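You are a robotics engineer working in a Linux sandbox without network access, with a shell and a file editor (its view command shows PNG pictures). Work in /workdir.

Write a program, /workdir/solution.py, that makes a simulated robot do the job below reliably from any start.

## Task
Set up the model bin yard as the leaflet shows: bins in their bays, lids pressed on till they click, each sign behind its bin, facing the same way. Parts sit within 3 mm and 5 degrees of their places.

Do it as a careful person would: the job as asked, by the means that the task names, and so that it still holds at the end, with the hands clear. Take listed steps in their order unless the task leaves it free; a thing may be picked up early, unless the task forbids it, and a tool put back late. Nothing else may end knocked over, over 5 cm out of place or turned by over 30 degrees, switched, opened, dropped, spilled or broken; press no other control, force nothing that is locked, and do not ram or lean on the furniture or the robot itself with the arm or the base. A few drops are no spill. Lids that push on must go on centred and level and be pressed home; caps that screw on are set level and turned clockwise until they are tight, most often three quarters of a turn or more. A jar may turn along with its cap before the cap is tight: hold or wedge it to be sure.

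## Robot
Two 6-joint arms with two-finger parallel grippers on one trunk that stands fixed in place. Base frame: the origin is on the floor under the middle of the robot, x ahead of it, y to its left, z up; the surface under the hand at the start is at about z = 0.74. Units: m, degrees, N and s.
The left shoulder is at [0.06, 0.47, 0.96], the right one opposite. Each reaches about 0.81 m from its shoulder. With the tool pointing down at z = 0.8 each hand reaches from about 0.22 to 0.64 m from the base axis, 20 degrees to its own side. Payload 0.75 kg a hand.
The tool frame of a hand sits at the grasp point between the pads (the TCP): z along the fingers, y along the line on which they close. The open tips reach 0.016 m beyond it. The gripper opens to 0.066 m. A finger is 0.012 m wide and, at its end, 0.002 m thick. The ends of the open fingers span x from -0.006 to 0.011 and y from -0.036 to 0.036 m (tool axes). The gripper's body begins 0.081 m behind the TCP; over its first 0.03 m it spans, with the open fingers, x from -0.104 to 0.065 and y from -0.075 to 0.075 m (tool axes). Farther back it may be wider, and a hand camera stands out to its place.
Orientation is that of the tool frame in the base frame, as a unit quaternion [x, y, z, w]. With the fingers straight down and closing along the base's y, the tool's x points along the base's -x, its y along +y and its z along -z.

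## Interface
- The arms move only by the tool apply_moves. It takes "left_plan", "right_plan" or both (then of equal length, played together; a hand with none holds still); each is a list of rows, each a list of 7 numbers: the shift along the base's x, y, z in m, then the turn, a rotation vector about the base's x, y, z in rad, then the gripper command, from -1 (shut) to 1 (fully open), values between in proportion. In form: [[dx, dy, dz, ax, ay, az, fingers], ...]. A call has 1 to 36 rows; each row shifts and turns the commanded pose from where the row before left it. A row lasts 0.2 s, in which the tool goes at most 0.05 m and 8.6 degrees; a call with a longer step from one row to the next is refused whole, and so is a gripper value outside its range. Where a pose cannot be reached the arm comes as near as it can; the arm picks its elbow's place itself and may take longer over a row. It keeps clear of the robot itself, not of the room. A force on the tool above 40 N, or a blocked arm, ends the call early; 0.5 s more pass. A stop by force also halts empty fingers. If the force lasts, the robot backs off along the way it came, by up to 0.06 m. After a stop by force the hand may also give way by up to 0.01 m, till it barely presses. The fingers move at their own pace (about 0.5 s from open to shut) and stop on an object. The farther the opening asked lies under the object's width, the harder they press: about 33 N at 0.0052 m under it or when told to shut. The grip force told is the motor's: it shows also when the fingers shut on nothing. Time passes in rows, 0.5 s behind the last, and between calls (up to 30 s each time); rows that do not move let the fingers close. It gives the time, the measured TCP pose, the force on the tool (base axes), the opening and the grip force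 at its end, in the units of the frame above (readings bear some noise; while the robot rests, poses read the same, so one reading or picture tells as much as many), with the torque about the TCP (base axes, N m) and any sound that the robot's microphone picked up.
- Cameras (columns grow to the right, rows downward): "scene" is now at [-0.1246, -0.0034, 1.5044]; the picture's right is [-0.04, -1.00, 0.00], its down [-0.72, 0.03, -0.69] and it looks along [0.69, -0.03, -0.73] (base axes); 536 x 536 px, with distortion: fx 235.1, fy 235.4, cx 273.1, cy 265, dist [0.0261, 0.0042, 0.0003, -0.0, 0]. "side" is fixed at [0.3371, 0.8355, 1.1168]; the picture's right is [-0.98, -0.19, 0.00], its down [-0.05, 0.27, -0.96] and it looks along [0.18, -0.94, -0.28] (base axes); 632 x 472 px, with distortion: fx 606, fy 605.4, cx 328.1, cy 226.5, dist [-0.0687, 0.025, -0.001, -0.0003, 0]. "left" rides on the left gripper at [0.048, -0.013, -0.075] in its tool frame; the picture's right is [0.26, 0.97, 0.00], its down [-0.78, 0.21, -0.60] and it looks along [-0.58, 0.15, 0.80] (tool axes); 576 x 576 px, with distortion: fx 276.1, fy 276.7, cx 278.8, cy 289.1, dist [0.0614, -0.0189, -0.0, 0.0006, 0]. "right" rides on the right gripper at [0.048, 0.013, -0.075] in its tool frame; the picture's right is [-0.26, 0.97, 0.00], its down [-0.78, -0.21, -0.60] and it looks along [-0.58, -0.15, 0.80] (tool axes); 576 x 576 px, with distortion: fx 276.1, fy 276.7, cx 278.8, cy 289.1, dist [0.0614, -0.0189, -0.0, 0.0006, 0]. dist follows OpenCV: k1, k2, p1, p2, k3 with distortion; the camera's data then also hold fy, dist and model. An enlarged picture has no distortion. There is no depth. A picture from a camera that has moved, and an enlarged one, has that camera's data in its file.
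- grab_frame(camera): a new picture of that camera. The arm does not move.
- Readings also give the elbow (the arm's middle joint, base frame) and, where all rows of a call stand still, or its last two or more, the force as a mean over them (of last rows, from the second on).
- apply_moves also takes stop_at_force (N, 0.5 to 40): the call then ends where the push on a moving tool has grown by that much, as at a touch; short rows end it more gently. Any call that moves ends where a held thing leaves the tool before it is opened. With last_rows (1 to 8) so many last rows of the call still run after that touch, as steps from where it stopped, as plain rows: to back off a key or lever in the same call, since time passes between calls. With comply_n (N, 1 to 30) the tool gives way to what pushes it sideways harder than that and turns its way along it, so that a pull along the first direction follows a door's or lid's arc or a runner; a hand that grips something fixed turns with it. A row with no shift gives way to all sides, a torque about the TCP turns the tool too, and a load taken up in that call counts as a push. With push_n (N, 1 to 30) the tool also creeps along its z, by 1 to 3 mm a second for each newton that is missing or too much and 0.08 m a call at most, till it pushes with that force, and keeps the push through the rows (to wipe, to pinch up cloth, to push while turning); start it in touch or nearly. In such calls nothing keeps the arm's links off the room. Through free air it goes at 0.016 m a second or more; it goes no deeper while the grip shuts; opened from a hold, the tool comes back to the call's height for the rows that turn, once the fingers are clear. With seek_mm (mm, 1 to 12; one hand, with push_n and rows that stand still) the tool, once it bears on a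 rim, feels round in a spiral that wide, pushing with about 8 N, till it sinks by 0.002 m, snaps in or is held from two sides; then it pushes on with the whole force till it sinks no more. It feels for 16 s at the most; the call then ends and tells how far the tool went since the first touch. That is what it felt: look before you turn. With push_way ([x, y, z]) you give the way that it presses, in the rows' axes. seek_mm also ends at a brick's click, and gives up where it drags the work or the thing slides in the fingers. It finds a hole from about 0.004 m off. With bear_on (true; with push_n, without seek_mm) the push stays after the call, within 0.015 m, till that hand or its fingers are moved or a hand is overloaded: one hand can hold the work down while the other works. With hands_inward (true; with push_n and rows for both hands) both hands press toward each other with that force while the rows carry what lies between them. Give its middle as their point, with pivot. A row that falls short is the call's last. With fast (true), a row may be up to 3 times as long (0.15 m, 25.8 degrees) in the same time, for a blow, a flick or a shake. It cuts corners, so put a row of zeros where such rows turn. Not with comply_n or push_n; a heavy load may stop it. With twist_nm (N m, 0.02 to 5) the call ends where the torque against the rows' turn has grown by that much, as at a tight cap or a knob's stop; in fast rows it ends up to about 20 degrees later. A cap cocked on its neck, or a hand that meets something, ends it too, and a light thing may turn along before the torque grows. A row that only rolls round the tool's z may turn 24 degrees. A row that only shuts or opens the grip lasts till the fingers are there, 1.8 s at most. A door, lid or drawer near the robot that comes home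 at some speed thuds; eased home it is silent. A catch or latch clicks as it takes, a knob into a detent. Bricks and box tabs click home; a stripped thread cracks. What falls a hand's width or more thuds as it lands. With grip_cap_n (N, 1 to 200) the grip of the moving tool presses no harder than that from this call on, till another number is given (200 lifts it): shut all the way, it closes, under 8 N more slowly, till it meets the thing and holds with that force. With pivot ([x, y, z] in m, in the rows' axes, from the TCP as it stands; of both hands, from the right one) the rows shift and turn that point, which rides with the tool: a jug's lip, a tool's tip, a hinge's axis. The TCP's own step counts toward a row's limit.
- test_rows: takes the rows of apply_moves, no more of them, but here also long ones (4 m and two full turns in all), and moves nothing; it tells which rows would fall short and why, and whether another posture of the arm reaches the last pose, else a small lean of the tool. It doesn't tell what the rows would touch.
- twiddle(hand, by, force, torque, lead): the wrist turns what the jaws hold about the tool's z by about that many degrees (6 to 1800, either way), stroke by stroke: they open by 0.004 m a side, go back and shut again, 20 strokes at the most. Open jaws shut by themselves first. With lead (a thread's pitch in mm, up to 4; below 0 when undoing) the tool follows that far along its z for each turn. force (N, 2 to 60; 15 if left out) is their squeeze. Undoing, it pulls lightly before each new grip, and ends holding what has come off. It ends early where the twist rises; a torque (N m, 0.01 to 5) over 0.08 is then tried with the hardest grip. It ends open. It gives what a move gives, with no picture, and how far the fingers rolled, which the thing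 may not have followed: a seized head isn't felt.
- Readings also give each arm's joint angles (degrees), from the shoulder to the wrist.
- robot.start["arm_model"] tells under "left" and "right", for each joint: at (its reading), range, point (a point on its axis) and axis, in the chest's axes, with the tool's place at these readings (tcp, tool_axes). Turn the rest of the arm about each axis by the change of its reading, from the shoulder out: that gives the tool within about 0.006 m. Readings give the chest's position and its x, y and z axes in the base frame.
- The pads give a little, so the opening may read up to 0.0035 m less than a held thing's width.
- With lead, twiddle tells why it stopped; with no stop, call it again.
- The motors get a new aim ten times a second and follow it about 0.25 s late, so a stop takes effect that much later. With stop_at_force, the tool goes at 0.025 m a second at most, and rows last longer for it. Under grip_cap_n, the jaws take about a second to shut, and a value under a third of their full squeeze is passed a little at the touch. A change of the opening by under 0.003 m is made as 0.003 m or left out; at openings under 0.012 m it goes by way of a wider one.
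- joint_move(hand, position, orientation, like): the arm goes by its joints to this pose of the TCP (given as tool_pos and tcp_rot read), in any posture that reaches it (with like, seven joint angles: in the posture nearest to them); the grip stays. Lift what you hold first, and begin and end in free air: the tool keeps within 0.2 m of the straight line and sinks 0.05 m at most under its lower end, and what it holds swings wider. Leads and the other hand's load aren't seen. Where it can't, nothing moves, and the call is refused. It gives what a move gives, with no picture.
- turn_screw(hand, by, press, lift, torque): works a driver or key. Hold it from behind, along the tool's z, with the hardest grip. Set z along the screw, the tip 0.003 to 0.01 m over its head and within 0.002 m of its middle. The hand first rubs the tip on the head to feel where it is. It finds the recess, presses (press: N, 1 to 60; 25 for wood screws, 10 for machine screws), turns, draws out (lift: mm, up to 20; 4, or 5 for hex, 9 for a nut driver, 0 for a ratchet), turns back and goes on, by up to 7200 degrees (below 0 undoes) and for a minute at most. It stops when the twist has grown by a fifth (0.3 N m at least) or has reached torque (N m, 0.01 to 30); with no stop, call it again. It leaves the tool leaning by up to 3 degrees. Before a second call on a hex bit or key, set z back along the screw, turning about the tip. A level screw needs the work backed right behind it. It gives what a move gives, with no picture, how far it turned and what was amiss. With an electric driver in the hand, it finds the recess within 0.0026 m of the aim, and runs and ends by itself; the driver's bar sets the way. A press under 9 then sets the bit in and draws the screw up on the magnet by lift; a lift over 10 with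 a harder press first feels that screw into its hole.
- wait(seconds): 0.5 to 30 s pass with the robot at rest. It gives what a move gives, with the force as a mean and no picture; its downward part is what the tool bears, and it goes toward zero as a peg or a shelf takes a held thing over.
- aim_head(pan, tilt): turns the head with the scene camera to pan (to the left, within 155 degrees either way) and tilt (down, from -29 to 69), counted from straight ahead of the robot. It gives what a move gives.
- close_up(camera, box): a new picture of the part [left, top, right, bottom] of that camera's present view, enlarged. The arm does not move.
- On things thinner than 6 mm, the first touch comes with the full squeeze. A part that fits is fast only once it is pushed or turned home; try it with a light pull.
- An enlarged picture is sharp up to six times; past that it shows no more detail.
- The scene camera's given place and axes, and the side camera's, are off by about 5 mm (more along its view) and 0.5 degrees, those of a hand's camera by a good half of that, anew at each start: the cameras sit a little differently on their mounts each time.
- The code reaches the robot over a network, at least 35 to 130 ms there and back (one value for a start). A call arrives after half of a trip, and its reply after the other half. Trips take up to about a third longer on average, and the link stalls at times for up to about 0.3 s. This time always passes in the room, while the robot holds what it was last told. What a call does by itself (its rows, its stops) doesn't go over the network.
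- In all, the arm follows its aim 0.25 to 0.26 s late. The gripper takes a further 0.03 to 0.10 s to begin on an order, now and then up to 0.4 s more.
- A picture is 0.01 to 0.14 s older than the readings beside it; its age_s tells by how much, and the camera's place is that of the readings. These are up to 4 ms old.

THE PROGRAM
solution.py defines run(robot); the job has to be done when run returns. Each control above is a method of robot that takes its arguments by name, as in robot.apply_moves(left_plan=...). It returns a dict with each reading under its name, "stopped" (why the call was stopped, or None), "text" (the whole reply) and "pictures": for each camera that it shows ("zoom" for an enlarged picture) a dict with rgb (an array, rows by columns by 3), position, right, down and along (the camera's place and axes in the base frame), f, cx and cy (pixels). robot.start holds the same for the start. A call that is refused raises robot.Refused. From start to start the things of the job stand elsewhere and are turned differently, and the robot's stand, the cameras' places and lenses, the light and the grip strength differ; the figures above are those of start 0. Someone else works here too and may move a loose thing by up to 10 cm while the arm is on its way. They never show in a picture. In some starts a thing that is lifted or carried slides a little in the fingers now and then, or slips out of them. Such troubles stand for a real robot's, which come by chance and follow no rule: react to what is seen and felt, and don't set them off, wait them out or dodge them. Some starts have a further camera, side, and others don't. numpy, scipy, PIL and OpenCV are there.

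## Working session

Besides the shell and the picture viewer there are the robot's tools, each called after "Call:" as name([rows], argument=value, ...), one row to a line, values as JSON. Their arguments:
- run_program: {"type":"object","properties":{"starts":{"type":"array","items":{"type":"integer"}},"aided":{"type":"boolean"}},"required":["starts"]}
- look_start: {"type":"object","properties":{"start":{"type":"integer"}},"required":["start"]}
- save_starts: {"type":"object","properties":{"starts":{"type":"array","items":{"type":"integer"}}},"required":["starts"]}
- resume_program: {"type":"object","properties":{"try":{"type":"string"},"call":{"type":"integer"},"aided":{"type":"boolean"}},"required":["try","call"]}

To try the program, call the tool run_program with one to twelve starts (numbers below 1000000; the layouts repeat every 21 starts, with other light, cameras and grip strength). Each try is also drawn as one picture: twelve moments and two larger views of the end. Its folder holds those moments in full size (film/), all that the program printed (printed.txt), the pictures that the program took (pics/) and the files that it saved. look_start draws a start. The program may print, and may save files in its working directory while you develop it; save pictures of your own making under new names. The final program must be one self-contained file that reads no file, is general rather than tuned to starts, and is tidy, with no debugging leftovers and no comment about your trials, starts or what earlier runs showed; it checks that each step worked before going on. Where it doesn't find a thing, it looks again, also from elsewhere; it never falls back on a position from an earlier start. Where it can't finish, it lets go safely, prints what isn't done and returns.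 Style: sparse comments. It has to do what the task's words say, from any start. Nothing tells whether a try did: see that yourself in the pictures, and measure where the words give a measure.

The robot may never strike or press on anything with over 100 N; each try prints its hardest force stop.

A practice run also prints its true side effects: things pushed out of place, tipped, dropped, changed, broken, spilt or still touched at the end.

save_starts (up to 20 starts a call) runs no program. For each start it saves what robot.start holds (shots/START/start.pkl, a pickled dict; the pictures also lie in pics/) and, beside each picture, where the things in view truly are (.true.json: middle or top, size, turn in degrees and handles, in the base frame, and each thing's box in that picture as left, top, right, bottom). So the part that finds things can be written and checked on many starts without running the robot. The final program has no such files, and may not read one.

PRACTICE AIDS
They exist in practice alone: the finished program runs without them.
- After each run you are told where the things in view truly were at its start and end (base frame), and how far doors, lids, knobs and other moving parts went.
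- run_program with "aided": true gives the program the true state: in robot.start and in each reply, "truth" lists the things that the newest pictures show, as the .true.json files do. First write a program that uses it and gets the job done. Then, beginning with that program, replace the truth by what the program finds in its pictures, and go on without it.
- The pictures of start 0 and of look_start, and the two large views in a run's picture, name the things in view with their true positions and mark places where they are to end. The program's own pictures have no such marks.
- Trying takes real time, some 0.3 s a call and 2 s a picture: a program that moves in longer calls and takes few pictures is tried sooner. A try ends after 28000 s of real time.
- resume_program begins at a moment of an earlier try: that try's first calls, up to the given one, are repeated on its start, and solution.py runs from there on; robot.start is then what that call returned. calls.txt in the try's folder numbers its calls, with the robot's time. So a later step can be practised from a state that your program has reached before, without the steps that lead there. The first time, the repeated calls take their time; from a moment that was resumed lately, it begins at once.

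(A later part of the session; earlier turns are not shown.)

```bash
cd /workdir && cat src/b_vision.py src/c_fit.py src/d_parts.py
```

```text
# ---------------------------------------------------------------- pictures

TABLE, BOARD = 0.74, 0.748
# corners of the stretch of table that is searched, and of its white middle
FIELD = np.array([[0.15, -0.68], [0.95, 0.68]])
WHITE_TOP = np.array([[0.25, -0.55], [0.7, 0.33]])
# hue range in degrees and least saturation
TINTS = {'red': (-14, 11, 0.55), 'yellow': (39, 60, 0.64), 'green': (80, 155, 0.45),
         'blue': (212, 245, 0.45), 'brown': (11, 27, 0.42)}
# least brightness, as a share of the table's
GREYS = {'light': 0.5, 'pale': 0.2}


def ramp(x, middle, width):
    return np.clip((x - middle) / width + 0.5, 0, 1)


def within(P, corners):
    return ((P[..., :2] > corners[0]) & (P[..., :2] < corners[1])).all(-1)


class View:
    """A white-balanced, undistorted picture with its camera."""

    def __init__(self, picture, cast=None):
        self.f = np.array([picture['f'], picture.get('fy', picture['f'])], float)
        self.c = np.array([picture['cx'], picture['cy']], float) - 0.5
        axes = np.array([picture['right'], picture['down'], picture['along']], float).T
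        self.T = pose(picture['position'], Rotation.from_matrix(axes).as_matrix())
        rgb = np.asarray(picture['rgb'], np.float32)[..., :3]
        self.size = np.array(rgb.shape[1::-1])
        if np.any(picture.get('dist', 0)):
            K = np.array([[self.f[0], 0, self.c[0]], [0, self.f[1], self.c[1]], [0, 0, 1]])
            maps = cv2.initUndistortRectifyMap(K, np.array(picture['dist'], float), None, K,
                                               tuple(map(int, self.size)), cv2.CV_32FC1)
            rgb = cv2.remap(rgb, *maps, cv2.INTER_LINEAR, borderMode=cv2.BORDER_REPLICATE)
        self.raw = rgb
        smooth = cv2.GaussianBlur(rgb, (0, 0), 1.0)
        self.cast = self.colour_cast(smooth, cast)
        self.rgb = cv2.GaussianBlur(rgb, (0, 0), 0.6) / self.cast
        self.hsv = cv2.cvtColor(smooth / self.cast, cv2.COLOR_RGB2HSV)
        self.white = max(60.0, float(np.percentile(self.hsv[::4, ::4, 2], 90)))
        self.maps = {}

    def colour_cast(self, rgb, before):
        """The colour of the white table top, or the cast known before if little of it shows."""
        uv = np.stack(np.meshgrid(*(np.arange(0, n, 3) for n in self.size)), -1)
        px = rgb[::3, ::3][within(self.on_level(uv, TABLE), WHITE_TOP)]
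        cast = np.ones(3, np.float32) if before is None else before
        for leeway in (0.27, 0.1):
            high, low = (px / cast).max(1), (px / cast).min(1)
            grey = px[(high > 60) & (px.max(1) < 248) & (high - low < leeway * high)]
            if len(grey) < (300 if before is None else 3000):
                return cast if before is None else before
            cast = np.median(grey / grey.mean(1, keepdims=True), 0)
        return cast

    def tint(self, kind):
        """How much each pixel looks like that kind of surface, from 0 to 1."""
        if kind not in self.maps:
            h, s, v = cv2.split(self.hsv)
            if kind in TINTS:
                low, high, least = TINTS[kind]
                off = np.abs((h - (low + high) / 2 + 180) % 360 - 180)
                m = ramp(-off, (low - high) / 2, 4) * ramp(s, least, 0.16) * ramp(s * v, 0.13 * self.white, 10)
            elif kind in GREYS:
                m = ramp(-s, -0.25, 0.15) * ramp(v, GREYS[kind] * self.white, GREYS[kind] / 2 * self.white)
            else:
                m = ramp(-v, -0.25 * self.white, 0.12 * self.white)
            self.maps[kind] = m.astype(np.float32)
        return self.maps[kind]

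    def project(self, P):
        Q = (np.asarray(P) - self.T[:3, 3]) @ self.T[:3, :3]
        return self.c + self.f * Q[..., :2] / np.maximum(Q[..., 2:], 1e-4), Q[..., 2]

    def ray(self, uv):
        d = (np.asarray(uv, float) - self.c) / self.f
        return np.concatenate([d, np.ones(d.shape[:-1] + (1,))], -1) @ self.T[:3, :3].T

    def on_level(self, uv, z):
        d = self.ray(uv)
        return self.T[:3, 3] + d * ((z - self.T[2, 3]) / np.minimum(d[..., 2:], -1e-6))

    def inside(self, uv, margin=0):
        return ((uv > margin) & (uv < self.size - 1 - margin)).all(-1)


def read(image, uv):
    uv = np.asarray(uv, np.float32)
    return cv2.remap(image, uv[..., 0], uv[..., 1], cv2.INTER_LINEAR, borderMode=cv2.BORDER_REPLICATE)


# ---------------------------------------------------------------- shapes

def ring(w, d, z, r=0.0, x=0.0, y=0.0):
    """Counter-clockwise outline of a level rectangle with rounded corners."""
    points = []
    for k, (sx, sy) in enumerate(((1, 1), (-1, 1), (-1, -1), (1, -1))):
        for a in (k + np.linspace(0, 1, 4 if r else 1)) * np.pi / 2:
            points.append((x + sx * (w / 2 - r) + r * np.cos(a), y + sy * (d / 2 - r) + r * np.sin(a), z))
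    return np.array(points)


def block(w, d, z0, z1, r=0.0, x=0.0, y=0.0):
    """A box whose edges are all rounded by r."""
    if not r:
        return np.vstack([ring(w, d, z, 0, x, y) for z in (z0, z1)])
    rings = []
    for a in (0, 0.7, np.pi / 2):
        cut, rise = r * (1 - np.cos(a)), r * (1 - np.sin(a))
        rings += [ring(w - 2 * cut, d - 2 * cut, z, r - cut + 1e-6, x, y) for z in (z0 + rise, z1 - rise)]
    return np.vstack(rings)


class Shape:
    """Convex solids and the outlines drawn on them, given in mm."""

    def __init__(self):
        self.V = np.zeros((0, 3))
        self.solids = []
        self.lines = []

    def _add(self, points):
        first = len(self.V)
        self.V = np.vstack([self.V, np.asarray(points, float) * MM])
        return np.arange(first, len(self.V))

    def solid(self, points, kind=None):
        ids = self._add(points)
        planes = ConvexHull(self.V[ids]).equations
        planes = planes[np.unique(planes.round(5), axis=0, return_index=True)[1]]
        self.solids.append((ids, planes, kind))

    def outline(self, points, kind, sides=None):
        """Counter-clockwise as seen from outside; kind tells what lies within."""
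        ids = self._add(points)
        P = self.V[ids]
        normal = np.cross(P, np.roll(P, -1, 0)).sum(0)
        for k in range(len(ids)) if sides is None else sides:
            self.lines.append((ids[k], ids[(k + 1) % len(ids)], kind, normal / norm(normal)))

    def skin(self, spacing=7 * MM):
        """Points all over the solids' surfaces."""
        points = []
        for ids, _, _ in self.solids:
            for a, b, c in self.V[ids][ConvexHull(self.V[ids]).simplices]:
                n = int(max(norm(b - a), norm(c - a), norm(c - b)) / spacing) + 1
                i, j = np.triu_indices(n + 1)
                points.append(a + np.outer(i, b - a) / n + np.outer(j - i, c - a) / n)
        points = np.vstack(points)
        return points[np.unique(np.round(points / (0.6 * spacing)), axis=0, return_index=True)[1]]

    def distance(self, P):
        """About how far the nearest of the points is."""
        low, high = self.V.min(0) - 0.04, self.V.max(0) + 0.04
        P = P[((P > low) & (P < high)).all(1)]
        if not len(P):
            return 0.04
        return min((P @ planes[:, :3].T + planes[:, 3]).max(1).min() for _, planes, _ in self.solids)


def hidden(eye, P, bodies, behind=None):
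    """Which points are covered, seen from the eye; or lie before a solid of the kind 'behind'."""
    covered = np.zeros(len(P), bool)
    for shape, T in bodies:
        origin = at(inv(T), eye)
        rays = (P - eye) @ T[:3, :3]
        length = np.linalg.norm(rays, axis=1)
        for ids, planes, kind in shape.solids:
            middle = shape.V[ids].mean(0)
            radius = np.linalg.norm(shape.V[ids] - middle, axis=1).max()
            near = np.flatnonzero(np.linalg.norm(np.cross(rays, middle - origin), axis=1) < radius * length)
            if not len(near):
                continue
            slope = rays[near] @ planes[:, :3].T
            t = -(planes[:, :3] @ origin + planes[:, 3]) / np.where(np.abs(slope) < 1e-12, 1e-12, slope)
            enter = np.where(slope < 0, t, 0).max(1)
            leave = np.where(slope >= 0, t, 9).min(1)
            limit = 1 - 1.2 * MM / length[near]
            if behind is not None and kind in TINTS:
                limit = np.where(behind[near] == kind, 9, limit)
            covered[near] |= (enter < leave) & (enter < limit)
    return covered


class Edges:
    """Visible points on the edges of some bodies, with their outward normals in the picture."""

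    def __init__(self, view, bodies, others=(), spacing=5.0):
        eye = view.T[:3, 3]
        rows = []
        for number, (shape, T) in enumerate(bodies):
            W = at(T, shape.V)
            uv, depth = view.project(W)
            sight = at(inv(T), eye)
            lines = [(a, b, kind, 0) for a, b, kind, normal in shape.lines
                     if normal @ (sight - shape.V[a]) > 0.12 * norm(sight - shape.V[a])]
            for ids, _, kind in shape.solids:
                if kind and depth[ids].min() > 0.01:
                    hull = ids[cv2.convexHull(uv[ids].astype(np.float32), clockwise=True, returnPoints=False)[:, 0]]
                    lines += [(a, b, kind, 1) for a, b in zip(hull, np.roll(hull, -1))]
            for a, b, kind, rim in lines:
                near = max(0.04, (depth[a] + depth[b]) / 2)
                span = norm(uv[a] - uv[b]) if min(depth[a], depth[b]) > 0.03 else norm(W[a] - W[b]) * view.f[0] / near
                if span > 0.8 * spacing:
                    n = int(min(span / spacing, 90)) or 1
                    rows += [(number, a, b, t, kind, rim, W[a], W[b]) for t in (np.arange(n) + 0.5) / n]
        self.count = 0
        if not rows:
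            return
        body, a, b, t, kind, rim, A, B = map(np.array, zip(*rows))
        P = A + (B - A) * t[:, None]
        uv, depth = view.project(P)
        along = view.project(P + (B - A) * 1e-3)[0] - uv
        along /= np.linalg.norm(along, axis=1, keepdims=True) + 1e-12
        out = along[:, ::-1] * [-1, 1]
        keep = np.flatnonzero((depth > 0.02) & view.inside(uv, 6))
        everything = list(bodies) + list(others)
        beside = eye + view.ray(uv[keep] + 2.5 * out[keep]) * depth[keep, None]
        clear = ~hidden(eye, P[keep], everything)
        clear &= ~(hidden(eye, beside, everything, kind[keep]) & (rim[keep] > 0))
        keep = keep[clear]
        self.count = len(keep)
        self.body, self.a, self.b, self.kind = body[keep], a[keep], b[keep], kind[keep]
        self.P, self.uv, self.out, self.depth = P[keep], uv[keep], out[keep], depth[keep]

    def evidence(self, view, reach):
        """For each point, how like its edge the picture is at each offset along the normal."""
        steps = np.arange(-reach - 5, reach + 6)
        uv = self.uv[:, None] + steps[None, :, None] * self.out[:, None]
        side = self.out[:, None, ::-1] * [1.3, -1.3]
        rgb = (read(view.rgb, uv) + read(view.rgb, uv + side) + read(view.rgb, uv - side)) / 3
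        slope = np.gradient(rgb, axis=1)
        level = rgb.max(2) + 0.2 * view.white
        strength = np.linalg.norm(slope, axis=2) / np.sqrt(3)
        brighter = slope.mean(2)
        gate = np.ones_like(strength)
        for kind in set(self.kind):
            k = self.kind == kind
            if kind in ('dark', 'black'):
                strength[k] = np.maximum(brighter[k], 0)
            elif kind == 'light':
                strength[k] = np.maximum(-brighter[k], 0)
            if kind in TINTS or kind in ('pale', 'black'):
                m = read(view.tint(kind), uv[k])
                inner = np.maximum(np.roll(m, 2, 1), np.roll(m, 4, 1))
                beyond = np.minimum(np.roll(m, -2, 1), np.roll(m, -4, 1))
                gate[k] = inner if kind == 'pale' else np.clip(1.5 * (inner - beyond), 0.25 * inner, 1)
        gate *= view.inside(uv, 2)
        peak = (strength >= np.roll(strength, 1, 1)) & (strength > np.roll(strength, -1, 1))
        before, after = np.roll(strength, 1, 1), np.roll(strength, -1, 1)
        place = steps + 0.5 * (before - after) / np.minimum(before + after - 2 * strength, -1e-6)
        score = np.minimum(strength / level / 0.06, 1) ** 2 * gate * peak * (0.7 + 0.3 * np.tanh(5 * strength / level))
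        return place[:, 5:-5], score[:, 5:-5]

    def match(self, view, reach):
        place, score = self.evidence(view, int(np.ceil(reach)))
        best = (score * np.exp(-(place / reach) ** 2)).argmax(1)
        rows = np.arange(self.count)
        return place[rows, best], np.where(score[rows, best] > 0.08, score[rows, best], 0)

    def slopes(self, view, centre):
        """Change of each offset with a shift of the bodies and a turn about the centre."""
        a = self.out * view.f / self.depth[:, None]
        g = np.c_[a, -(a * (self.uv - view.c) / view.f).sum(1)] @ view.T[:3, :3].T
        return np.c_[g, np.cross(self.P - centre, g)]


# ---------------------------------------------------------------- fitting shapes to pictures

class Fit:
    """The rigid move D that lays some bodies on a picture, and how well they then lie on it."""

    def __init__(self, D, centre, share=0.0, count=0, information=None):
        self.D, self.share, self.count, self.information = D, share, count, information
        self.step = np.r_[at(D, centre) - centre, turn_of(D[:3, :3])]

    def good(self, share=0.55, count=25):
        return self.share >= share and self.count >= count


def about(centre, step):
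    R = turn(step[3:])
    return pose(centre + step[:3] - R @ centre, R)


def spread(shift, rise, lean, yaw):
    """Covariance of a pose from its uncertainties in mm and degrees."""
    return np.diag(np.square([shift * MM, shift * MM, rise * MM, lean * DEG, lean * DEG, yaw * DEG]))


def refine(view, bodies, centre, prior, others=(), start=None, reaches=(8, 5, 3, 2)):
    """Pulls the edges of the bodies onto those in the picture."""
    D = np.eye(4) if start is None else start
    stiffness = np.linalg.inv(prior)
    fit = Fit(D, centre)
    for reach in reaches:
        here = at(D, centre)
        edges = Edges(view, [(shape, D @ T) for shape, T in bodies], others)
        if edges.count < 8:
            return Fit(D, centre)
        offset, trust = edges.match(view, reach)
        _, which, many = np.unique(np.c_[edges.body, edges.a, edges.b], axis=0, return_inverse=True, return_counts=True)
        # points on one edge err together
        trust = trust / (0.25 + 0.04 * many[which.ravel()])
        J, step = edges.slopes(view, here), np.zeros(6)
        for width in np.geomspace(reach, max(0.7, reach / 4), 6):
            w = trust / (1 + ((offset - J @ step) / width) ** 2) ** 2
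            information = J.T @ (J * w[:, None])
            step = np.linalg.solve(information + stiffness, J.T @ (w * offset) - stiffness @ fit.step)
        D = about(here, step) @ D
        hit = (np.abs(offset - J @ step) < np.maximum(1.2, 0.5 * MM * view.f[0] / edges.depth)) & (trust > 0)
        fit = Fit(D, centre, float(hit.mean()), int(hit.sum()), information)
    return fit


def slide(view, bodies, centre, reach, others):
    """Rough matches by colour, from sliding the outlines over the picture."""
    eye = view.T[:3, 3]
    edges = Edges(view, bodies, others, spacing=8)
    if edges.count < 8:
        return []
    kinds = edges.kind
    use = np.flatnonzero([kind in (*TINTS, *GREYS, 'black') for kind in kinds])
    if len(use) < 6:
        return []
    use = use[np.linspace(0, len(use) - 1, min(len(use), 140)).astype(int)]
    stride = max(2.0, reach / 14)
    grid = np.arange(-reach, reach + 0.1, stride)
    shifts = np.array(list(itertools.product(grid, grid)))
    sight = (centre - eye) / norm(centre - eye)
    middle = view.project(centre)[0]
    turns = np.array([turn(np.cross(sight, ray / norm(ray))) for ray in view.ray(middle + shifts)])
    found = []
    for roll, far in itertools.product((-4 * DEG, 0, 4 * DEG), (0.94, 1, 1.06)):
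        D = about(centre, np.r_[(far - 1) * (centre - eye), roll * sight])
        uv = view.project(eye + np.einsum('sij,pj->spi', turns, at(D, edges.P[use]) - eye))[0]
        score = np.zeros(len(shifts))
        for kind in set(kinds[use]):
            k = kinds[use] == kind
            out = edges.out[use][k] * (1 + stride)
            score += (read(view.tint(kind), uv[:, k] - out) - read(view.tint(kind), uv[:, k] + out)).sum(1)
        score *= 1 - 0.15 * (shifts ** 2).sum(1) / reach ** 2
        for i in np.argsort(-score)[:12]:
            found.append((score[i] / len(use), shifts[i], pose(eye - turns[i] @ eye, turns[i]) @ D))
    best = []
    for item in sorted(found, key=lambda item: -item[0]):
        if len(best) < 3 and all(norm(item[1] - other[1]) > 2.5 * stride for other in best):
            best.append(item)
    return [D for _, _, D in best]


def locate(view, bodies, centre, prior, others, reach, enough):
    """Like refine, but from a guess that may be off by so many pixels."""
    fits = [refine(view, bodies, centre, prior, others)]
    if reach > 20 or not fits[0].good(enough):
        middle = np.mean([at(T, shape.V).mean(0) for shape, T in bodies], 0)
        if not view.inside(view.project(middle)[0], 60):
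            middle = centre
        starts = [None] + slide(view, bodies, middle, max(reach, 16), others)
        fits += [refine(view, bodies, centre, prior, others, D, (12, 8, 5, 3, 2)) for D in starts]
    return max(fits, key=lambda fit: fit.count * fit.share)


# ---------------------------------------------------------------- the parts of the model

# Each part has its origin under its middle, x to the right and y to the back, as the leaflet shows it.
COLUMNS = {'blue': -123, 'yellow': -41, 'red': 41, 'green': 123}
SLAB, WALL, WALL_Y = 18, 40, 58
# how deep a part sinks in from the rim, and its y and z on the base then
DEPTHS = {'bin': 9 * MM, 'lid': 5 * MM, 'sign': 20 * MM}
PLACES = {'bin': (-18.1, 9), 'lid': (-18.1, 81), 'sign': (WALL_Y, 20)}
# how far aside, how far up and how leaning a part that sits in its place may look
SEATS = {'bin': (4 * MM, 2.7 * MM, 4 * DEG), 'lid': (4 * MM, 3.5 * MM, 8 * DEG), 'sign': (7 * MM, 2.7 * MM, 6 * DEG)}
# a bin enters a little too far back: its wheels roll it into the bay
ENTRIES = {'bin': pose((0, 2.5 * MM, 0)), 'lid': np.eye(4), 'sign': np.eye(4)}


def base_shape():
    shape = Shape()
    shape.solid(block(336, 144, 0, SLAB), 'dark')
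    shape.outline(ring(336, 144, SLAB), 'plain', sides=(1, 2, 3))
    shape.solid(block(336, 28, SLAB, WALL, y=WALL_Y), 'brown')
    shape.outline(ring(336, 28, WALL, y=WALL_Y), 'plain')
    half = [(21.25, -40.4), (21.25, -10), (26.8, -10), (26.8, 11.8)]
    bay = half + [(-x, y) for x, y in half[::-1]]
    for column in COLUMNS.values():
        shape.outline([(column + x, y, SLAB) for x, y in bay], 'dark')
        shape.outline(ring(74, 16, SLAB + 0.4, 0, column, -58), 'light')
        shape.outline(ring(10.7, 10.7, WALL, 0, column, WALL_Y), 'dark')
    return shape


def bin_shape(colour):
    shape = Shape()
    shape.solid(np.vstack([ring(40, 42, 0, 4), ring(50, 52, 75.5, 4.5), ring(49, 51, 76, 4)]), colour)
    shape.outline(ring(45, 47, 76, 2.7), 'plain')
    shape.solid(block(33.5, 3.4, 68, 71.4, y=32), colour)
    angles = np.linspace(0, 2 * np.pi, 14, endpoint=False)
    for side in (1, -1):
        shape.solid([(side * x, 19 + 10 * np.cos(a), 10 + 10 * np.sin(a)) for x in (21.4, 25.7) for a in angles], 'black')
    return shape


def lid_shape(colour):
    shape = Shape()
    shape.solid(block(44, 46, 0, 4))
    shape.solid(block(53, 55, 4, 12, 1.8), colour)
    shape.solid(block(30, 12, 10, 24, 2), colour)
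    shape.outline(ring(52, 54, 11.5), 'plain')
    shape.outline(ring(29, 11, 23.5), 'plain')
    return shape


def sign_shape(colour):
    shape = Shape()
    shape.solid(np.vstack([ring(7.6, 7.6, 0), ring(10, 10, 1.6), ring(10, 10, 84)]), 'plain')
    shape.solid(block(46, 12, 84, 130, 1.1), colour)
    shape.outline([(x, -6.15, 107 + y) for x, y, _ in ring(37.1, 37.1, 0, 2.5)], 'pale')
    return shape


def finger_shape(side):
    shape = Shape()
    corners = [(8.6, 0, 16.6), (8.6, 1.6, 16.6), (-1.2, -0.1, 16.4), (-26.1, 6.6, -55), (22, 4, -55),
               (19.4, 22.8, -35), (-10, 22.8, -35)]
    shape.solid(np.array(corners) * [1, side, 1], 'black')
    shape.solid(block(54, 66, -95, -27, 12, x=5, y=side * 39))
    return shape


FINGERS = {side: finger_shape(side) for side in (1, -1)}
FINGERTIP = np.array([3.7, 0, 16.4]) * MM


def fingers_at(tool, width):
    return [(shape, tool @ pose((0, side * width / 2, 0))) for side, shape in FINGERS.items()]


def hand_shape():
    shape = Shape()
    shape.solid(block(80, 150, -115, -81))
    shape.solid(block(66, 50, -145, -81, x=-71))
    shape.solid(block(34, 56, -100, -62, x=51))
    shape.solid(block(90, 90, -250, -115))
    return shape


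HAND_BODY = hand_shape()


SHAPES = {'base': lambda colour: base_shape(), 'bin': bin_shape, 'lid': lid_shape, 'sign': sign_shape}
# the ways down, in its own frame, with which a thing can lie on the table; standing comes first
DOWNS = {'base': [-UP], 'bin': [-UP, (1, 0, 0), (-1, 0, 0), (0, 1, 0), (0, -1, 0), UP],
         'lid': [-UP, (1, 0, 0), (0, 1, 0), UP, (0, 1, 1)], 'sign': [-UP, (0, 1, 0), (0, -1, 0), (1, 0, 0), (-1, 0, 0)]}


class Thing:
    def __init__(self, kind, colour):
        self.kind, self.colour = kind, colour
        self.name = 'base' if kind == 'base' else f'{colour} {kind}'
        self.shape = SHAPES[kind](colour)
        self.middle = next(self.shape.V[ids] for ids, _, tint in self.shape.solids if tint == colour).mean(0)
        self.skin = self.shape.skin()
        self.rests = [self.rest(down) for down in DOWNS[kind]]
        self.T = self.last_seen = self.taken_from = None
        self.home = self.clicked = False
        self.failed_holds, self.not_at = [], []

    def rest(self, down):
        """Its pose when it lies that way on a floor at height 0."""
        planes = ConvexHull(self.shape.V).equations
        face = planes[np.argmax(planes[:, :3] @ down / -(planes @ [*self.middle, 1]))]
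        R = Rotation.align_vectors([-UP], [face[:3]])[0].as_matrix()
        return pose(-face[3] * UP - R @ self.middle * [1, 1, 0], R)

    def lose(self):
        self.last_seen, self.T, self.home = self.centre(), None, False

    def refuted(self, T):
        """Whether a close look has shown that it does not lie so."""
        return any(norm(self.centre(T) - self.centre(other)) < 0.012 and T[2, :3] @ other[2, :3] > 0.9 for other in self.not_at)

    def body(self, T=None):
        return self.shape, self.T if T is None else T

    def centre(self, T=None):
        return at(self.T if T is None else T, self.middle)

    def foot(self, T=None):
        return at(self.T if T is None else T, self.shape.V)[:, 2].min()

    def twins(self, T):
        """The pose and those that are easily mistaken for it."""
        turns = {'base': [0], 'bin': [0, 90, 180, 270], 'lid': [0, 90], 'sign': [0, 180]}[self.kind]
        return [T @ flat(0, 0, 0, angle * DEG) for angle in turns]

    def places(self, base):
        """The poses in which it is at home on a base in that pose."""
        T = base @ pose(np.array([COLUMNS[self.colour], *PLACES[self.kind]]) * MM)
        return [T, T @ flat(0, 0, 0, np.pi)] if self.kind == 'lid' else [T]

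    def place(self, base):
        return min(self.places(base), key=lambda T: norm(gap(T, self.T)[3:]))

    def seated(self, base, strain=0.0):
        off, (aside, up, lean) = gap(self.place(base), self.T), SEATS[self.kind]
        return norm(off[:2]) < aside and abs(off[2]) < up and norm(off[3:5]) < lean + strain and abs(off[5]) < 5 * DEG
```

```bash
cd /workdir && ls; ls runs 2>/dev/null | tail -20; cat t/rep.py; cat t/inserts.py; cat t/result.py
```

```text
__pycache__
build.py
cal.py
core.py
dbg.py
devlog.py
ed.py
explib.py
final.py
frload.py
hook_drop.py
kin.py
mont.py
pics
py
runs
shots
solution.py
src
start0
t
truthlib.py
wrapper.py
026_start212
026_start213
026_start214
026_start215
027_start216
027_start217
027_start218
027_start219
027_start220
027_start221
027_start222
027_start223
028_start127
028_start134
028_start140
028_start148
028_start155
028_start176
028_start197
028_start218
"""rep.py run used|new call call ...: replays and draws the state after these looks"""
import sys,devlog,glob,numpy as np,pickle
from dbg import draw,sheet
run,which=sys.argv[1:3]; want=set(map(int,sys.argv[3:]))
rp=devlog.Replay(run)
src=open(rp.dir+'/core_used.py' if which=='used' else '/workdir/core.py').read()
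ns={'__name__':'core'}; exec(compile(src,'core_used.py','exec'),ns)
ims=[]; pend={}; state={}
class P:
    def __init__(s): s.start=rp.start; s.Refused=rp.Refused; s.truth={}; s.calls=[0]; s.t=0; devlog.Proxy.keep(s,rp.start)
    def __getattr__(s,name):
        def call(**k):
            if name!='close_up' and pend:
                sight,arm,view,i=pend.pop('v')
                state[i]=dict(view=view.__dict__|{'maps':{}},things={t.name:t.T for t in [sight.base]+sight.parts},tool=arm.tool,width=arm.width)
                ims.append(draw(view,ns['Edges'](view,sight.bodies(),ns['fingers_at'](arm.tool,arm.width)),scale=1.5))
            if want and rp.i>=max(want) and name!='close_up': raise devlog.End('done')
            r=getattr(rp,name)(**k); s.calls.append(0); devlog.Proxy.keep(s,r); return r
        return call
p=P(); f=open('/tmp/trace.txt','w')
ns['trace']=lambda *a:print(f'[{rp.i}]',*a,file=f,flush=True); ns['miss']=lambda th:devlog.miss(p,th,ns)
look=ns['Sight'].look
def look2(s,arm):
    v=look(s,arm)
    if rp.i in want: pend['v']=(s,arm,v,rp.i)
    return v
ns['Sight'].look=look2
try: ns['run'](p)
except devlog.End as e: print(e)
if ims: sheet(ims,min(len(ims),2 if len(ims)<5 else 3),size=800 if len(ims)<5 else 640)
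pickle.dump(state,open('/tmp/state.pkl','wb'))
"""inserts.py kind run...: one line per insertion attempt"""
import sys,glob,re,numpy as np
kind=sys.argv[1]
def vec(l): return np.array(re.search(r'\[([^\[\]]*)\]',l.split('] ',1)[1]).group(1).split(),float)
for d in sorted(sum((glob.glob(f'/workdir/runs/{r}*') for r in sys.argv[2:]),[])):
    cur=None; out=[]
    for l in open(d+'/trace.txt'):
        if ' TAKE ' in l:
            if cur and len(out)>1: print(cur,' '.join(out))
            m=re.search(r'TAKE (\w+) (\w+) \w+ \S+ \[(.*?)\]',l); cur=None; out=[]
            if m.group(2)==kind: z=np.array(m.group(3).split(),float); cur=f"{d[-3:]} {m.group(1)[:3]} t{np.degrees(np.arctan2(z[1],-z[2])):.0f}"; prev=''
        elif cur:
            k=l.split()[2]
            if k=='enter' and prev!='enter': v=vec(l); out.append(f'E({v[0]:.1f},{v[1]:.1f},{v[2]:.0f})')
            if k=='down' and prev!='down': out[-1]+='+'
            if k=='seen': v=vec(l); out.append(f'seen({v[0]:.1f},{v[1]:.1f},{v[2]:.1f},{v[4]:.0f})')
            if k=='pressed': out.append('P'+l.split()[3]+('s' if 'snap' in l else ''))
            if k in('enter','down','hover','above','seen'): prev=k
    if cur and len(out)>1: print(cur,' '.join(out))
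import sys,glob,re
for d in sorted(sum((glob.glob(f'/workdir/runs/{r}*') for r in sys.argv[1:]),[])):
    tr=open(d+'/trace.txt').read()
    tries=[(m.group(1),m.group(2).count('enter') and len(re.findall(r'(?:^(?!.*enter).*\n)(?=.*enter)',m.group(2),re.M))) for m in re.finditer(r'grip (\w+ (?:bin|lid|sign))(.*?)(?:PLACED|TROUBLE|LEFT)',tr,re.S)]
    print(d.split('/')[-1],'placed',len(re.findall(r'PLACED.*True',tr)),'tries',''.join(str(n) for _,n in tries),'sought',tr.count('sought'),'pressed',' '.join(a+b[:1] for a,b in re.findall(r'pressed (\d+) (\w*)',tr)),'slides',tr.count('grip base'),re.findall(r'.*(?:TROUBLE|CRASH|cpu|LEFT|DROP|PLACED.*False).*',tr))
```

```bash
cd /workdir && grep -n "TAKE red lid" runs/028_start134/trace.txt; awk '/TAKE red lid/{f=1} f{print; n++} n>110{exit}' runs/028_start134/trace.txt | cut -c1-220
```

```text
443:[302 470s] TAKE red lid True 21.193509323472632 [-0.  0. -1.] 0.011
[302 470s] TAKE red lid True 21.193509323472632 [-0.  0. -1.] 0.011
[305 480s]    red lid 0.97 154 0.89 [  3.5 -10.3   0.5   0.4   1.3  -1.3]
[305 480s]     -> 
[305 480s]    blue lid 0.97 76 0.91 [  2.  -10.1   0.6   0.1   0.2  -1. ]
[305 480s]     -> 
[305 480s]    yellow lid 0.0 0 0.0 [0. 0. 0. 0. 0. 0.]
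[305 480s]    green lid 0.67 58 0.92 [  3.8 -10.5  -0.1  -0.    0.1  -1.1]
[305 480s]     -> 
[307 482s]    red lid 0.93 162 0.91 [ 0.3 -0.2 -0.4  0.1  0.6  0.1]
[307 482s]     -> 
[310 486s] grip red lid 0.0109 [-0.   0.9 -0.3  0.1  0.1 -0.3]
[312 487s]    red lid 0.88 154 0.9 [-0.   0.2  0.7 -0.4 -1.  -0.1]
[312 487s]     -> 
[314 491s]   base right 1.0 260 [-0.6  0.6 -0.1 -0.   0.  -0.1]
[314 491s]     ->  [-1.8 -0.1 -0.1  3.6  0.7 -3.6]
[314 491s]    red lid 0.9 137 0.93 [ 0.1 -0.   0.1  0.1  0.3  0. ]
[314 491s]     -> 
[316 493s]   base right 0.99 244 [ 0.   0.1  0.2  0.   0.1 -0. ]
[316 493s]     ->  [-1.8 -0.1 -0.1  3.6  0.7 -3.6]
[316 493s]    red lid 0.84 118 0.93 [ 0.9  0.4  1.5  2.2  1.3 -0.4]
[316 493s]     -> 
[316 493s] above [ 2.2 -1.2 13.5  1.9  0.8 -0.5]
[319 496s]   base right 0.99 252 [0.2 0.2 0.1 0.  0.  0. ]
[319 496s]     ->  [-1.8 -0.1 -0.1  3.6  0.7 -3.6]
[319 496s]    red lid 0.82 116 0.93 [ 0.4  0.4  1.   1.4 -0.8  0. ]
[319 496s]     -> 
[319 496s] above [ 1.6 -0.3 13.   1.2 -0.8 -0.2]
[320 498s] hover [-0.2 -0.6 10.3  0.2 -0.1 -0.2]
[321 499s] enter [-1.   0.7  4.4  0.4 -0.2 -0.2] [-1.9 -0.7  8.9]
[322 501s] enter [-0.5  1.2  4.1  0.5 -0.4 -0.2] [-1.8 -2.9 14.5]
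[324 502s]   base right 0.95 202 [0.1 0.  0.1 0.  0.  0. ]
[324 502s]     ->  [-1.8 -0.1 -0.2  3.6  0.7 -3.6]
[324 502s]    red lid 0.7 101 0.92 [ 0.7  0.6  2.2  3.3 -1.9  0.3]
[324 502s]     -> 
[326 504s]   base right 0.89 158 [ 0.2  0.   0.1  0.   0.  -0. ]
[326 504s]     ->  [-1.8 -0.1 -0.2  3.6  0.7 -3.6]
[326 504s]    red lid 0.67 86 0.94 [-0.6 -0.5 -1.1 -1.1  1.  -0.3]
[326 504s]     -> 
[326 504s] above [-0.2 -1.8 10.2 -1.3  0.9 -0.2]
[327 506s] hover [-0.3  0.8 11.9 -0.   0.1 -0.2]
[328 507s] hover [-0.1  0.  10.4  0.2 -0.1 -0.1]
[329 508s] enter [ 0.8  1.6  5.7  0.7 -0.6  0.1] [-1.1 -0.2 12.2]
[330 510s]    ! ['heard: snap']
[330 510s] enter [ 0.6  4.4  4.2  1.  -1.   0. ] [-2. -1. 20.]
[332 511s]   base right 0.99 181 [ 0.   0.1 -0.1  0.   0.  -0. ]
[332 511s]     ->  [-1.8 -0.1 -0.2  3.6  0.7 -3.6]
[332 511s]    red lid 0.68 95 0.91 [-0.3  0.1 -0.8  0.2  1.2 -0.2]
[332 511s]     -> 
[335 514s]   base right 0.95 197 [-0.2 -0.2 -0.1 -0.   0.   0. ]
[335 514s]     ->  [-1.8 -0.1 -0.2  3.6  0.7 -3.6]
[335 514s]    red lid 0.68 87 0.91 [-0.1 -0.2  0.   0.6 -0.1 -0.6]
[335 514s]     -> 
[335 514s] above [-0.2 -2.9 11.2  0.3  0.1 -0.9]
[336 516s] hover [ 0.4 -0.9 10.5  0.1  0.3  0.3]
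[337 517s] hover [ 1.2  0.3 10.7  0.1  0.1  0.1]
[338 519s] hover [ 1.3  1.1 10.5  0.  -0.3 -0. ]
[339 520s] hover [ 1.4  1.4 10.1 -0.  -0.5 -0. ]
[340 522s] hover [-1.2 -0.5 10.4  0.   0.  -0.1]
[341 523s] hover [-0.6 -0.1 10.3  0.3 -0.1  0.1]
[342 525s] enter [-0.   5.7  9.   1.4 -0.8  0.3] [-1.6  3.2 22.9]
[343 526s] enter [ 0.3 12.3  7.3  2.4 -1.6  0.5] [-1.4  3.3 28.5]
[345 528s]   base right 0.99 183 [ 0.  -0.2  0.2  0.   0.   0. ]
[345 528s]     ->  [-1.8 -0.1 -0.2  3.6  0.8 -3.6]
[345 528s]    red lid 0.73 111 0.87 [ 1.2  0.1  2.1 -4.9 -2.5  1.7]
[345 528s]     -> 
[348 531s]   base right 0.98 197 [ 0.1  0.1  0.1  0.   0.1 -0. ]
[348 531s]     ->  [-1.8 -0.1 -0.2  3.6  0.8 -3.6]
[348 531s]    red lid 0.67 94 0.87 [ 0.5  0.3  0.3  0.8 -1.5 -0.3]
[348 531s]     -> 
[348 531s] above [ 4.  -1.2 12.8  0.7 -1.4 -0.7]
[351 534s]   base right 0.98 197 [ 0.1 -0.   0.1  0.   0.  -0. ]
[351 534s]     ->  [-1.8 -0.1 -0.2  3.6  0.8 -3.6]
[351 534s]    red lid 0.66 93 0.87 [ 0.4  0.3  0.3  0.6 -1.   0.3]
[351 534s]     -> 
[351 534s] above [ 4.6 -1.1 12.9  0.8 -1.2  0.1]
[354 537s]   base right 0.99 194 [-0.1  0.   0.1  0.   0.  -0. ]
[354 537s]     ->  [-1.8 -0.1 -0.2  3.6  0.8 -3.6]
[354 537s]    red lid 0.62 88 0.88 [ 0.4  0.2  0.4  0.6 -1.   0.2]
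[354 537s]     -> 
[354 537s] above [ 4.7 -0.4 13.2  0.8 -1.2  0.1]
[357 540s]   base right 0.98 191 [-0.2  0.2  0.1  0.   0.   0. ]
[357 540s]     ->  [-1.8 -0.1 -0.2  3.6  0.8 -3.6]
[357 540s]    red lid 0.63 91 0.86 [ 0.6  0.6  1.2  1.8 -1.2 -0.3]
[357 540s]     -> 
[357 540s] above [ 3.8  0.1 14.6  2.  -1.4 -0.6]
[358 542s] hover [ 3.7  1.2 14.5  0.6 -0.7 -0.2]
[359 543s] hover [ 3.1  0.8 14.4  0.3 -0.4 -0. ]
[360 545s] hover [ 3.3  0.8 14.3  0.4 -0.5 -0. ]
[361 546s] hover [ 3.9  1.2 14.1  0.5 -0.6 -0.4]
[362 548s]    ! ['stopped in row 4 (right hand): the force on the tool passed its limit at 40 N (the readings are from after the stop); the commanded pose is now the measured one']
[362 548s] hover [ 5.1  1.3 14.4  0.7 -0.7 -0.4]
[363 549s] hover [ 6.   1.2 14.5  0.8 -1.  -0.4]
[364 551s] enter [ 8.   8.8 12.5  1.8 -2.  -0.3] [ 0.6  0.3 29.1]
[365 552s]    ! ['stopped in row 4 (right hand): the force on the tool passed its limit at 48 N (the readings are from after the stop); the commanded pose is now the measured one']
[365 552s] enter [ 8.6 10.7 12.6  2.2 -2.4 -0.2] [-0.3  0.5  3.9]
[366 570s]    ! ['the right tool went since the first touch: [-0.0004, -0.0069, 0.0015]']
[366 570s] sought [ 9.5  5.4 14.2  3.8 -3.5  0.5] [5.4 7.3 9.2]
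[368 571s]   base right 0.98 184 [ 0.2 -0.1 -0.1 -0.   0.  -0. ]
[368 571s]     ->  [-1.8 -0.1 -0.2  3.6  0.8 -3.6]
[368 571s]    red lid 0.58 83 0.91 [-2.  -1.6 -2.1  0.8  2.9 -2.8]
[368 571s]     -> 
[371 574s]   base right 0.97 165 [ 0.1 -0.2  0.2  0.   0.  -0. ]
[371 574s]     ->  [-1.8 -0.1 -0.2  3.6  0.8 -3.6]
[371 574s]    red lid 0.65 95 0.92 [ 0.8  1.8  0.8  0.6 -1.   0.7]
[371 574s]     -> 
[371 574s] above [ 3.8  2.  12.6  0.6 -1.2  0.3]
[374 578s]   base right 0.98 158 [-0.2  0.   0.2  0.   0.   0. ]
[374 578s]     ->  [-1.8 -0.1 -0.2  3.6  0.8 -3.6]
[374 578s]    red lid 0.64 95 0.91 [ 0.2  0.4  0.2  0.4 -0.7 -0.3]
[374 578s]     -> 
[374 578s] above [ 3.7  0.9 13.1  0.5 -1.  -0.2]
```

```bash
cd /workdir && ./py t/inserts.py lid 02 | cut -c1-200 | tail -130
```

```text
t19 blu t0 E(-0.3,-1.4,3)+ P18s
t19 red t0 E(-0.5,0.8,2)+ P18s
t19 gre t-15 E(1.4,0.2,2)+ P18s
t19 yel t-20 E(0.2,0.5,2)+ P18s
t20 blu t0 E(0.6,0.1,3)+ P18s
t20 red t0 E(0.4,1.5,2)+ P18s
t20 gre t-15 E(2.3,1.5,3)+ P18s
t20 yel t-20 E(0.9,1.4,2)+ P18s
rt3 red t0 E(0.2,0.8,2)+ P18s
rt3 blu t0 E(0.5,-0.1,2)+ P18s
rt3 gre t-20 E(0.1,0.0,1) P18s
rt3 yel t-20 E(-0.0,0.3,1) P18s
rt9 blu t0 E(0.3,0.4,3)+ P18s
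rt9 red t0 E(1.0,2.1,2)+ P18s
rt9 gre t-15 E(2.1,2.0,2)+ P18s
rt9 yel t-20 E(-0.3,0.9,2) P18s
t17 red t0 E(0.6,0.9,2)+ P18s
t17 gre t-25 E(-0.2,0.0,2)+ P18s
t17 yel t-20 E(-0.3,-0.1,2)+ P18s
t23 blu t0 E(1.0,0.7,3)+ P18s
t23 red t0 E(-0.1,0.3,2)+ P18s
t23 gre t-15 E(1.5,0.2,2)+ P18s
100 blu t0 E(0.3,0.6,2)+ P18s
100 red t0 E(-0.9,1.6,2)+ P18s
100 yel t-0 E(-0.8,0.2,2)+ P18s
100 gre t-20 E(3.1,1.1,2)+ P18 P24 P30 E(-0.1,-0.3,1) P18s
102 blu t0 E(-0.4,-0.4,2)+ P18s
102 red t0 E(-0.1,-0.5,1) P18s
102 gre t-20 E(0.7,0.5,2)+ P18s
102 yel t-20 E(-0.0,-0.4,2)+ P18s
103 red t0 E(0.2,0.7,2)+ P18s
103 blu t0 E(0.2,0.5,2)+ P18s
103 gre t-15 E(-0.2,-0.7,2)+ P18s
103 yel t-20 E(0.5,0.7,2)+ P18s
104 blu t0 E(-0.4,-0.2,2)+ P18 P24s
104 red t0 E(1.0,0.6,2)+ P18s
104 gre t-15 E(1.6,0.7,2)+ P18s
104 yel t-25 E(0.9,1.1,2)+ P18s
105 red t0 E(-1.2,-1.2,2)+ P18s
105 blu t0 E(0.4,0.2,2)+ P18s
105 gre t-15 E(0.8,2.2,2)+ P18s
105 yel t0 E(0.1,0.6,2)+ P18s
106 red t0 E(-0.5,0.0,2)+ P18s
106 blu t0 E(-0.5,-0.3,3)+ P18s
106 gre t0 E(0.2,-0.0,1) P18s
106 yel t-20 E(-0.3,-0.8,2)+ P18s
107 blu t0 E(0.6,3.8,5) E(0.4,0.6,4)+ P18s
107 red t0 E(-1.0,-0.4,2)+ P18s
107 yel t-15 E(1.7,4.4,5) E(1.6,2.6,5) E(0.8,3.9,4) E(0.9,-0.3,2)+ P18s
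107 gre t-15 E(0.5,6.2,4)+ P18 P24 P30 E(1.9,2.8,5) E(1.6,-0.7,2)+ P18 P24s
108 red t0 E(1.3,1.9,4)+ P18s
108 blu t0 E(0.3,-0.0,2)+ P18s
108 yel t-20 E(5.0,1.0,6) E(1.4,0.5,3)+ P18s
108 gre t-20 E(0.5,-0.3,1) P18s
109 red t0 E(0.6,0.2,1) P18s
109 blu t0 E(-1.0,-1.5,3)+ P18s
109 gre t-15 E(2.5,0.0,2)+ P18s
109 yel t-20 E(1.0,0.5,2)+ P18s
110 blu t0 E(0.6,1.1,2)+ P18s
110 red t0 E(0.1,1.5,3)+ P18s
110 gre t-15 E(0.8,0.3,2)+ P18 P24s
110 yel t0 E(0.2,-0.5,2)+ P18s
111 blu t0 E(2.3,1.3,2)+ P18 P24s
111 red t0 E(0.4,0.6,2)+ P18s
111 gre t-10 E(0.5,1.3,2)+ P18s
111 yel t-20 E(0.3,1.0,2)+ P18s
100 blu t0 E(0.0,1.1,2)+ seen(1.6,2.1,2.1,-0) E(-0.0,0.1,2)+ seen(2.2,2.1,2.3,-0) E(-1.4,1.2,4)+ seen(2.5,2.9,3.2,0) E(0.3,2.5,5) E(1.3,0.5,3)+ seen(1.7,1.8,2.8,-0) P18s
100 red t0 E(-1.3,-0.6,2)+ seen(1.2,-0.2,1.9,-0) P18s
100 gre t-20 E(-0.5,-0.4,1) seen(1.4,-1.0,1.8,-1) P18s
100 yel t0 E(-0.5,2.2,2)+ seen(0.5,1.2,1.6,-1) P18s
101 red t0 E(-0.2,-0.8,2)+ seen(-0.3,0.7,1.3,-0) P18 P24 P30s
101 blu t0 E(0.2,1.7,3)+ seen(0.2,2.0,2.3,-1) P18s
101 gre t-15 E(1.6,-0.1,2) seen(0.8,1.0,2.0,-0) P18s
101 yel t-20 E(-0.6,-0.4,2)+ seen(0.4,0.7,1.6,0) P18s
102 blu t0 E(0.4,0.6,2)+ seen(1.2,0.3,0.9,0) P18s
102 red t0 E(-0.2,-0.9,1) seen(0.5,-1.0,1.2,0) P18s
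102 gre t-20 E(0.4,0.2,2)+ seen(1.6,-0.2,1.9,0) P18s
102 yel t-20 E(0.8,0.1,2)+ seen(1.7,-0.9,2.3,0) P18s
107 blu t0 E(2.6,-0.8,2)+ seen(1.5,0.4,2.1,0) P18s
107 red t0 E(2.2,1.4,2)+ seen(0.9,2.8,1.4,1) E(0.4,1.3,2)+ seen(-1.0,1.7,0.8,1) P18s
107 yel t-15 E(0.4,-0.3,3)+ seen(1.0,2.7,2.4,-0) E(0.3,-0.5,3)+ seen(1.1,2.0,2.3,-0) P18s
107 gre t-15 E(1.5,3.9,4) E(3.2,6.6,7) E(0.6,-1.3,2) seen(0.8,1.6,2.5,1) P18 P24s
112 blu t0 E(0.4,-0.3,3)+ seen(1.1,-0.9,2.1,-0) P18s
112 red t0 E(0.3,0.9,2)+ seen(1.2,-0.6,1.8,-1) P18s
112 gre t-15 E(2.1,-0.0,3) seen(2.0,-3.0,3.3,0) E(0.8,2.2,1) seen(0.9,-0.1,1.7,-1) P18s
112 yel t-20 E(0.7,1.3,2)+ seen(0.5,1.1,1.5,-0) P18s
113 red t0 E(1.4,0.9,2)+ seen(-0.1,0.6,1.6,-0) P18s
113 blu t0 E(1.9,1.5,3)+ seen(2.1,0.0,2.9,-1) P18s
113 gre t0 E(0.3,-0.3,2)+ seen(0.6,1.2,1.4,-0) P18s
113 yel t-20 E(1.1,0.1,1) seen(1.1,0.2,1.7,-0) P18 P24s
114 blu t0 E(-0.1,0.2,3)+ seen(1.5,0.7,2.4,-0) P18s
114 red t0 E(0.4,2.7,4) seen(4.2,4.9,5.6,-2) E(-0.1,1.1,4) seen(1.4,2.6,4.0,-0) E(0.5,-1.4,5) E(0.5,2.0,4) E(-1.0,-1.0,2) seen(0.2,-0.4,1.6,-0) P18 P24 P30s
114 gre t-15 E(0.8,-0.5,2)+ seen(2.1,-0.3,1.9,-0) P18s
114 yel t-20 E(0.6,0.3,2)+ seen(1.0,1.0,1.7,-0) P18s
115 red t0 E(-0.4,0.8,2)+ seen(0.5,1.6,1.6,2) P18 P24s
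115 blu t0 E(-0.4,0.1,3)+ seen(0.8,2.5,3.2,-0) E(0.3,1.2,4)+ seen(1.4,1.7,2.8,-0) P18 P24s
115 gre t-20 E(-0.2,0.5,2)+ seen(0.1,0.5,1.1,-0) P18s
115 yel t-20 E(-0.3,0.4,2)+ seen(0.1,0.5,1.6,0) P18 P24s
116 red t0 E(0.7,0.3,2) seen(-0.4,0.8,1.2,-0) P18s
116 blu t0 E(0.2,0.4,3)+ seen(-0.6,1.0,2.5,-0) P18s
116 gre t-10 E(1.1,-1.1,2) seen(-0.2,0.4,1.5,-2) P18s
116 yel t-20 E(1.0,1.5,2)+ seen(1.1,1.8,2.0,-0) P18 P24s
117 blu t0 E(-0.2,-0.1,5) E(-0.3,-0.6,2)+ seen(-0.3,-0.0,2.2,-1) P18s
117 red t0 E(0.5,0.6,2)+ seen(-0.3,-0.1,1.8,-0) P18s
117 gre t-15 E(1.8,1.3,2) seen(0.4,1.9,2.1,-0) P18s
117 yel t15 E(0.2,0.1,1) seen(0.2,0.4,1.6,0) P18s
118 red t0 E(1.2,0.9,1) seen(0.8,1.9,1.4,-0) P18s
118 blu t0 E(-0.6,-0.5,2)+ seen(-0.6,0.6,2.3,0) P18s
118 gre t-15 E(1.1,0.9,2)+ seen(2.0,1.7,2.0,-1) E(0.2,0.7,2)+ seen(1.6,1.5,1.7,-1) P18s
118 yel t-20 E(1.3,-0.4,2)+ seen(1.1,0.2,1.6,-0) P18s
119 red t0 E(0.4,1.9,2)+ seen(0.3,-0.2,1.0,0) P18s
119 blu t0 E(0.5,0.7,2)+ seen(0.5,-0.1,2.4,-1) P18s
119 yel t-20 E(-1.0,-1.6,1) seen(-1.3,-1.4,1.7,0) P18s
119 gre t-20 E(0.9,0.1,2)+ seen(1.7,0.6,3.1,-1) P18s
120 blu t0 E(-0.2,0.2,3)+ seen(0.5,-0.4,2.5,0) P18s
120 red t0 E(-1.1,-1.1,2)+ seen(0.3,0.5,1.4,0) P18s
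120 gre t-15 E(1.3,0.5,2)+ seen(1.0,-0.8,1.7,-0) P18s
120 yel t-20 E(1.4,-0.0,1) seen(1.4,-0.2,1.7,-0) P18s
121 blu t0 E(-0.5,0.0,2)+ seen(0.2,0.4,2.2,-0) P18s
121 red t0 E(-1.0,-1.1,4) seen(-3.4,-1.3,3.1,4) E(1.9,-0.6,2)+ seen(0.6,-0.6,1.7,-1) P18s
121 yel t-0 E(0.9,0.6,3)+ seen(0.7,0.7,1.7,-0) P18s
121 gre t-20 E(0.6,0.5,1) seen(0.1,0.4,1.4,0) P18s
122 red t0 E(-0.5,0.5,2)+ seen(-0.3,1.4,1.5,0) P18s
122 blu t0 E(1.3,0.1,2)+ seen(0.8,1.5,2.1,-0) P18s
122 gre t-15 E(-0.0,0.5,2)+ seen(0.7,2.2,1.9,-0) P18s
122 yel t-20 E(1.2,0.2,2)+ seen(1.2,0.5,1.4,-0) P18s
123 blu t0 E(-0.9,1.4,4) E(0.6,0.9,3)+ seen(-0.8,0.9,2.4,-0) P18s
123 red t0 E(2.0,0.9,2)+ seen(0.5,1.1,1.2,0) P18s
123 gre t-15 E(1.6,0.1,3) seen(-0.1,1.7,1.8,-1) P18s
123 yel t-20 E(0.8,-0.9,2)+ seen(1.2,-0.4,1.5,-0) P18sTraceback (most recent call last):
  File "/workdir/t/inserts.py", line 7, in <module>
    for l in open(d+'/trace.txt'):
             ~~~~^^^^^^^^^^^^^^^^
FileNotFoundError: [Errno 2] No such file or directory: '/workdir/runs/025_start200/trace.txt'
```

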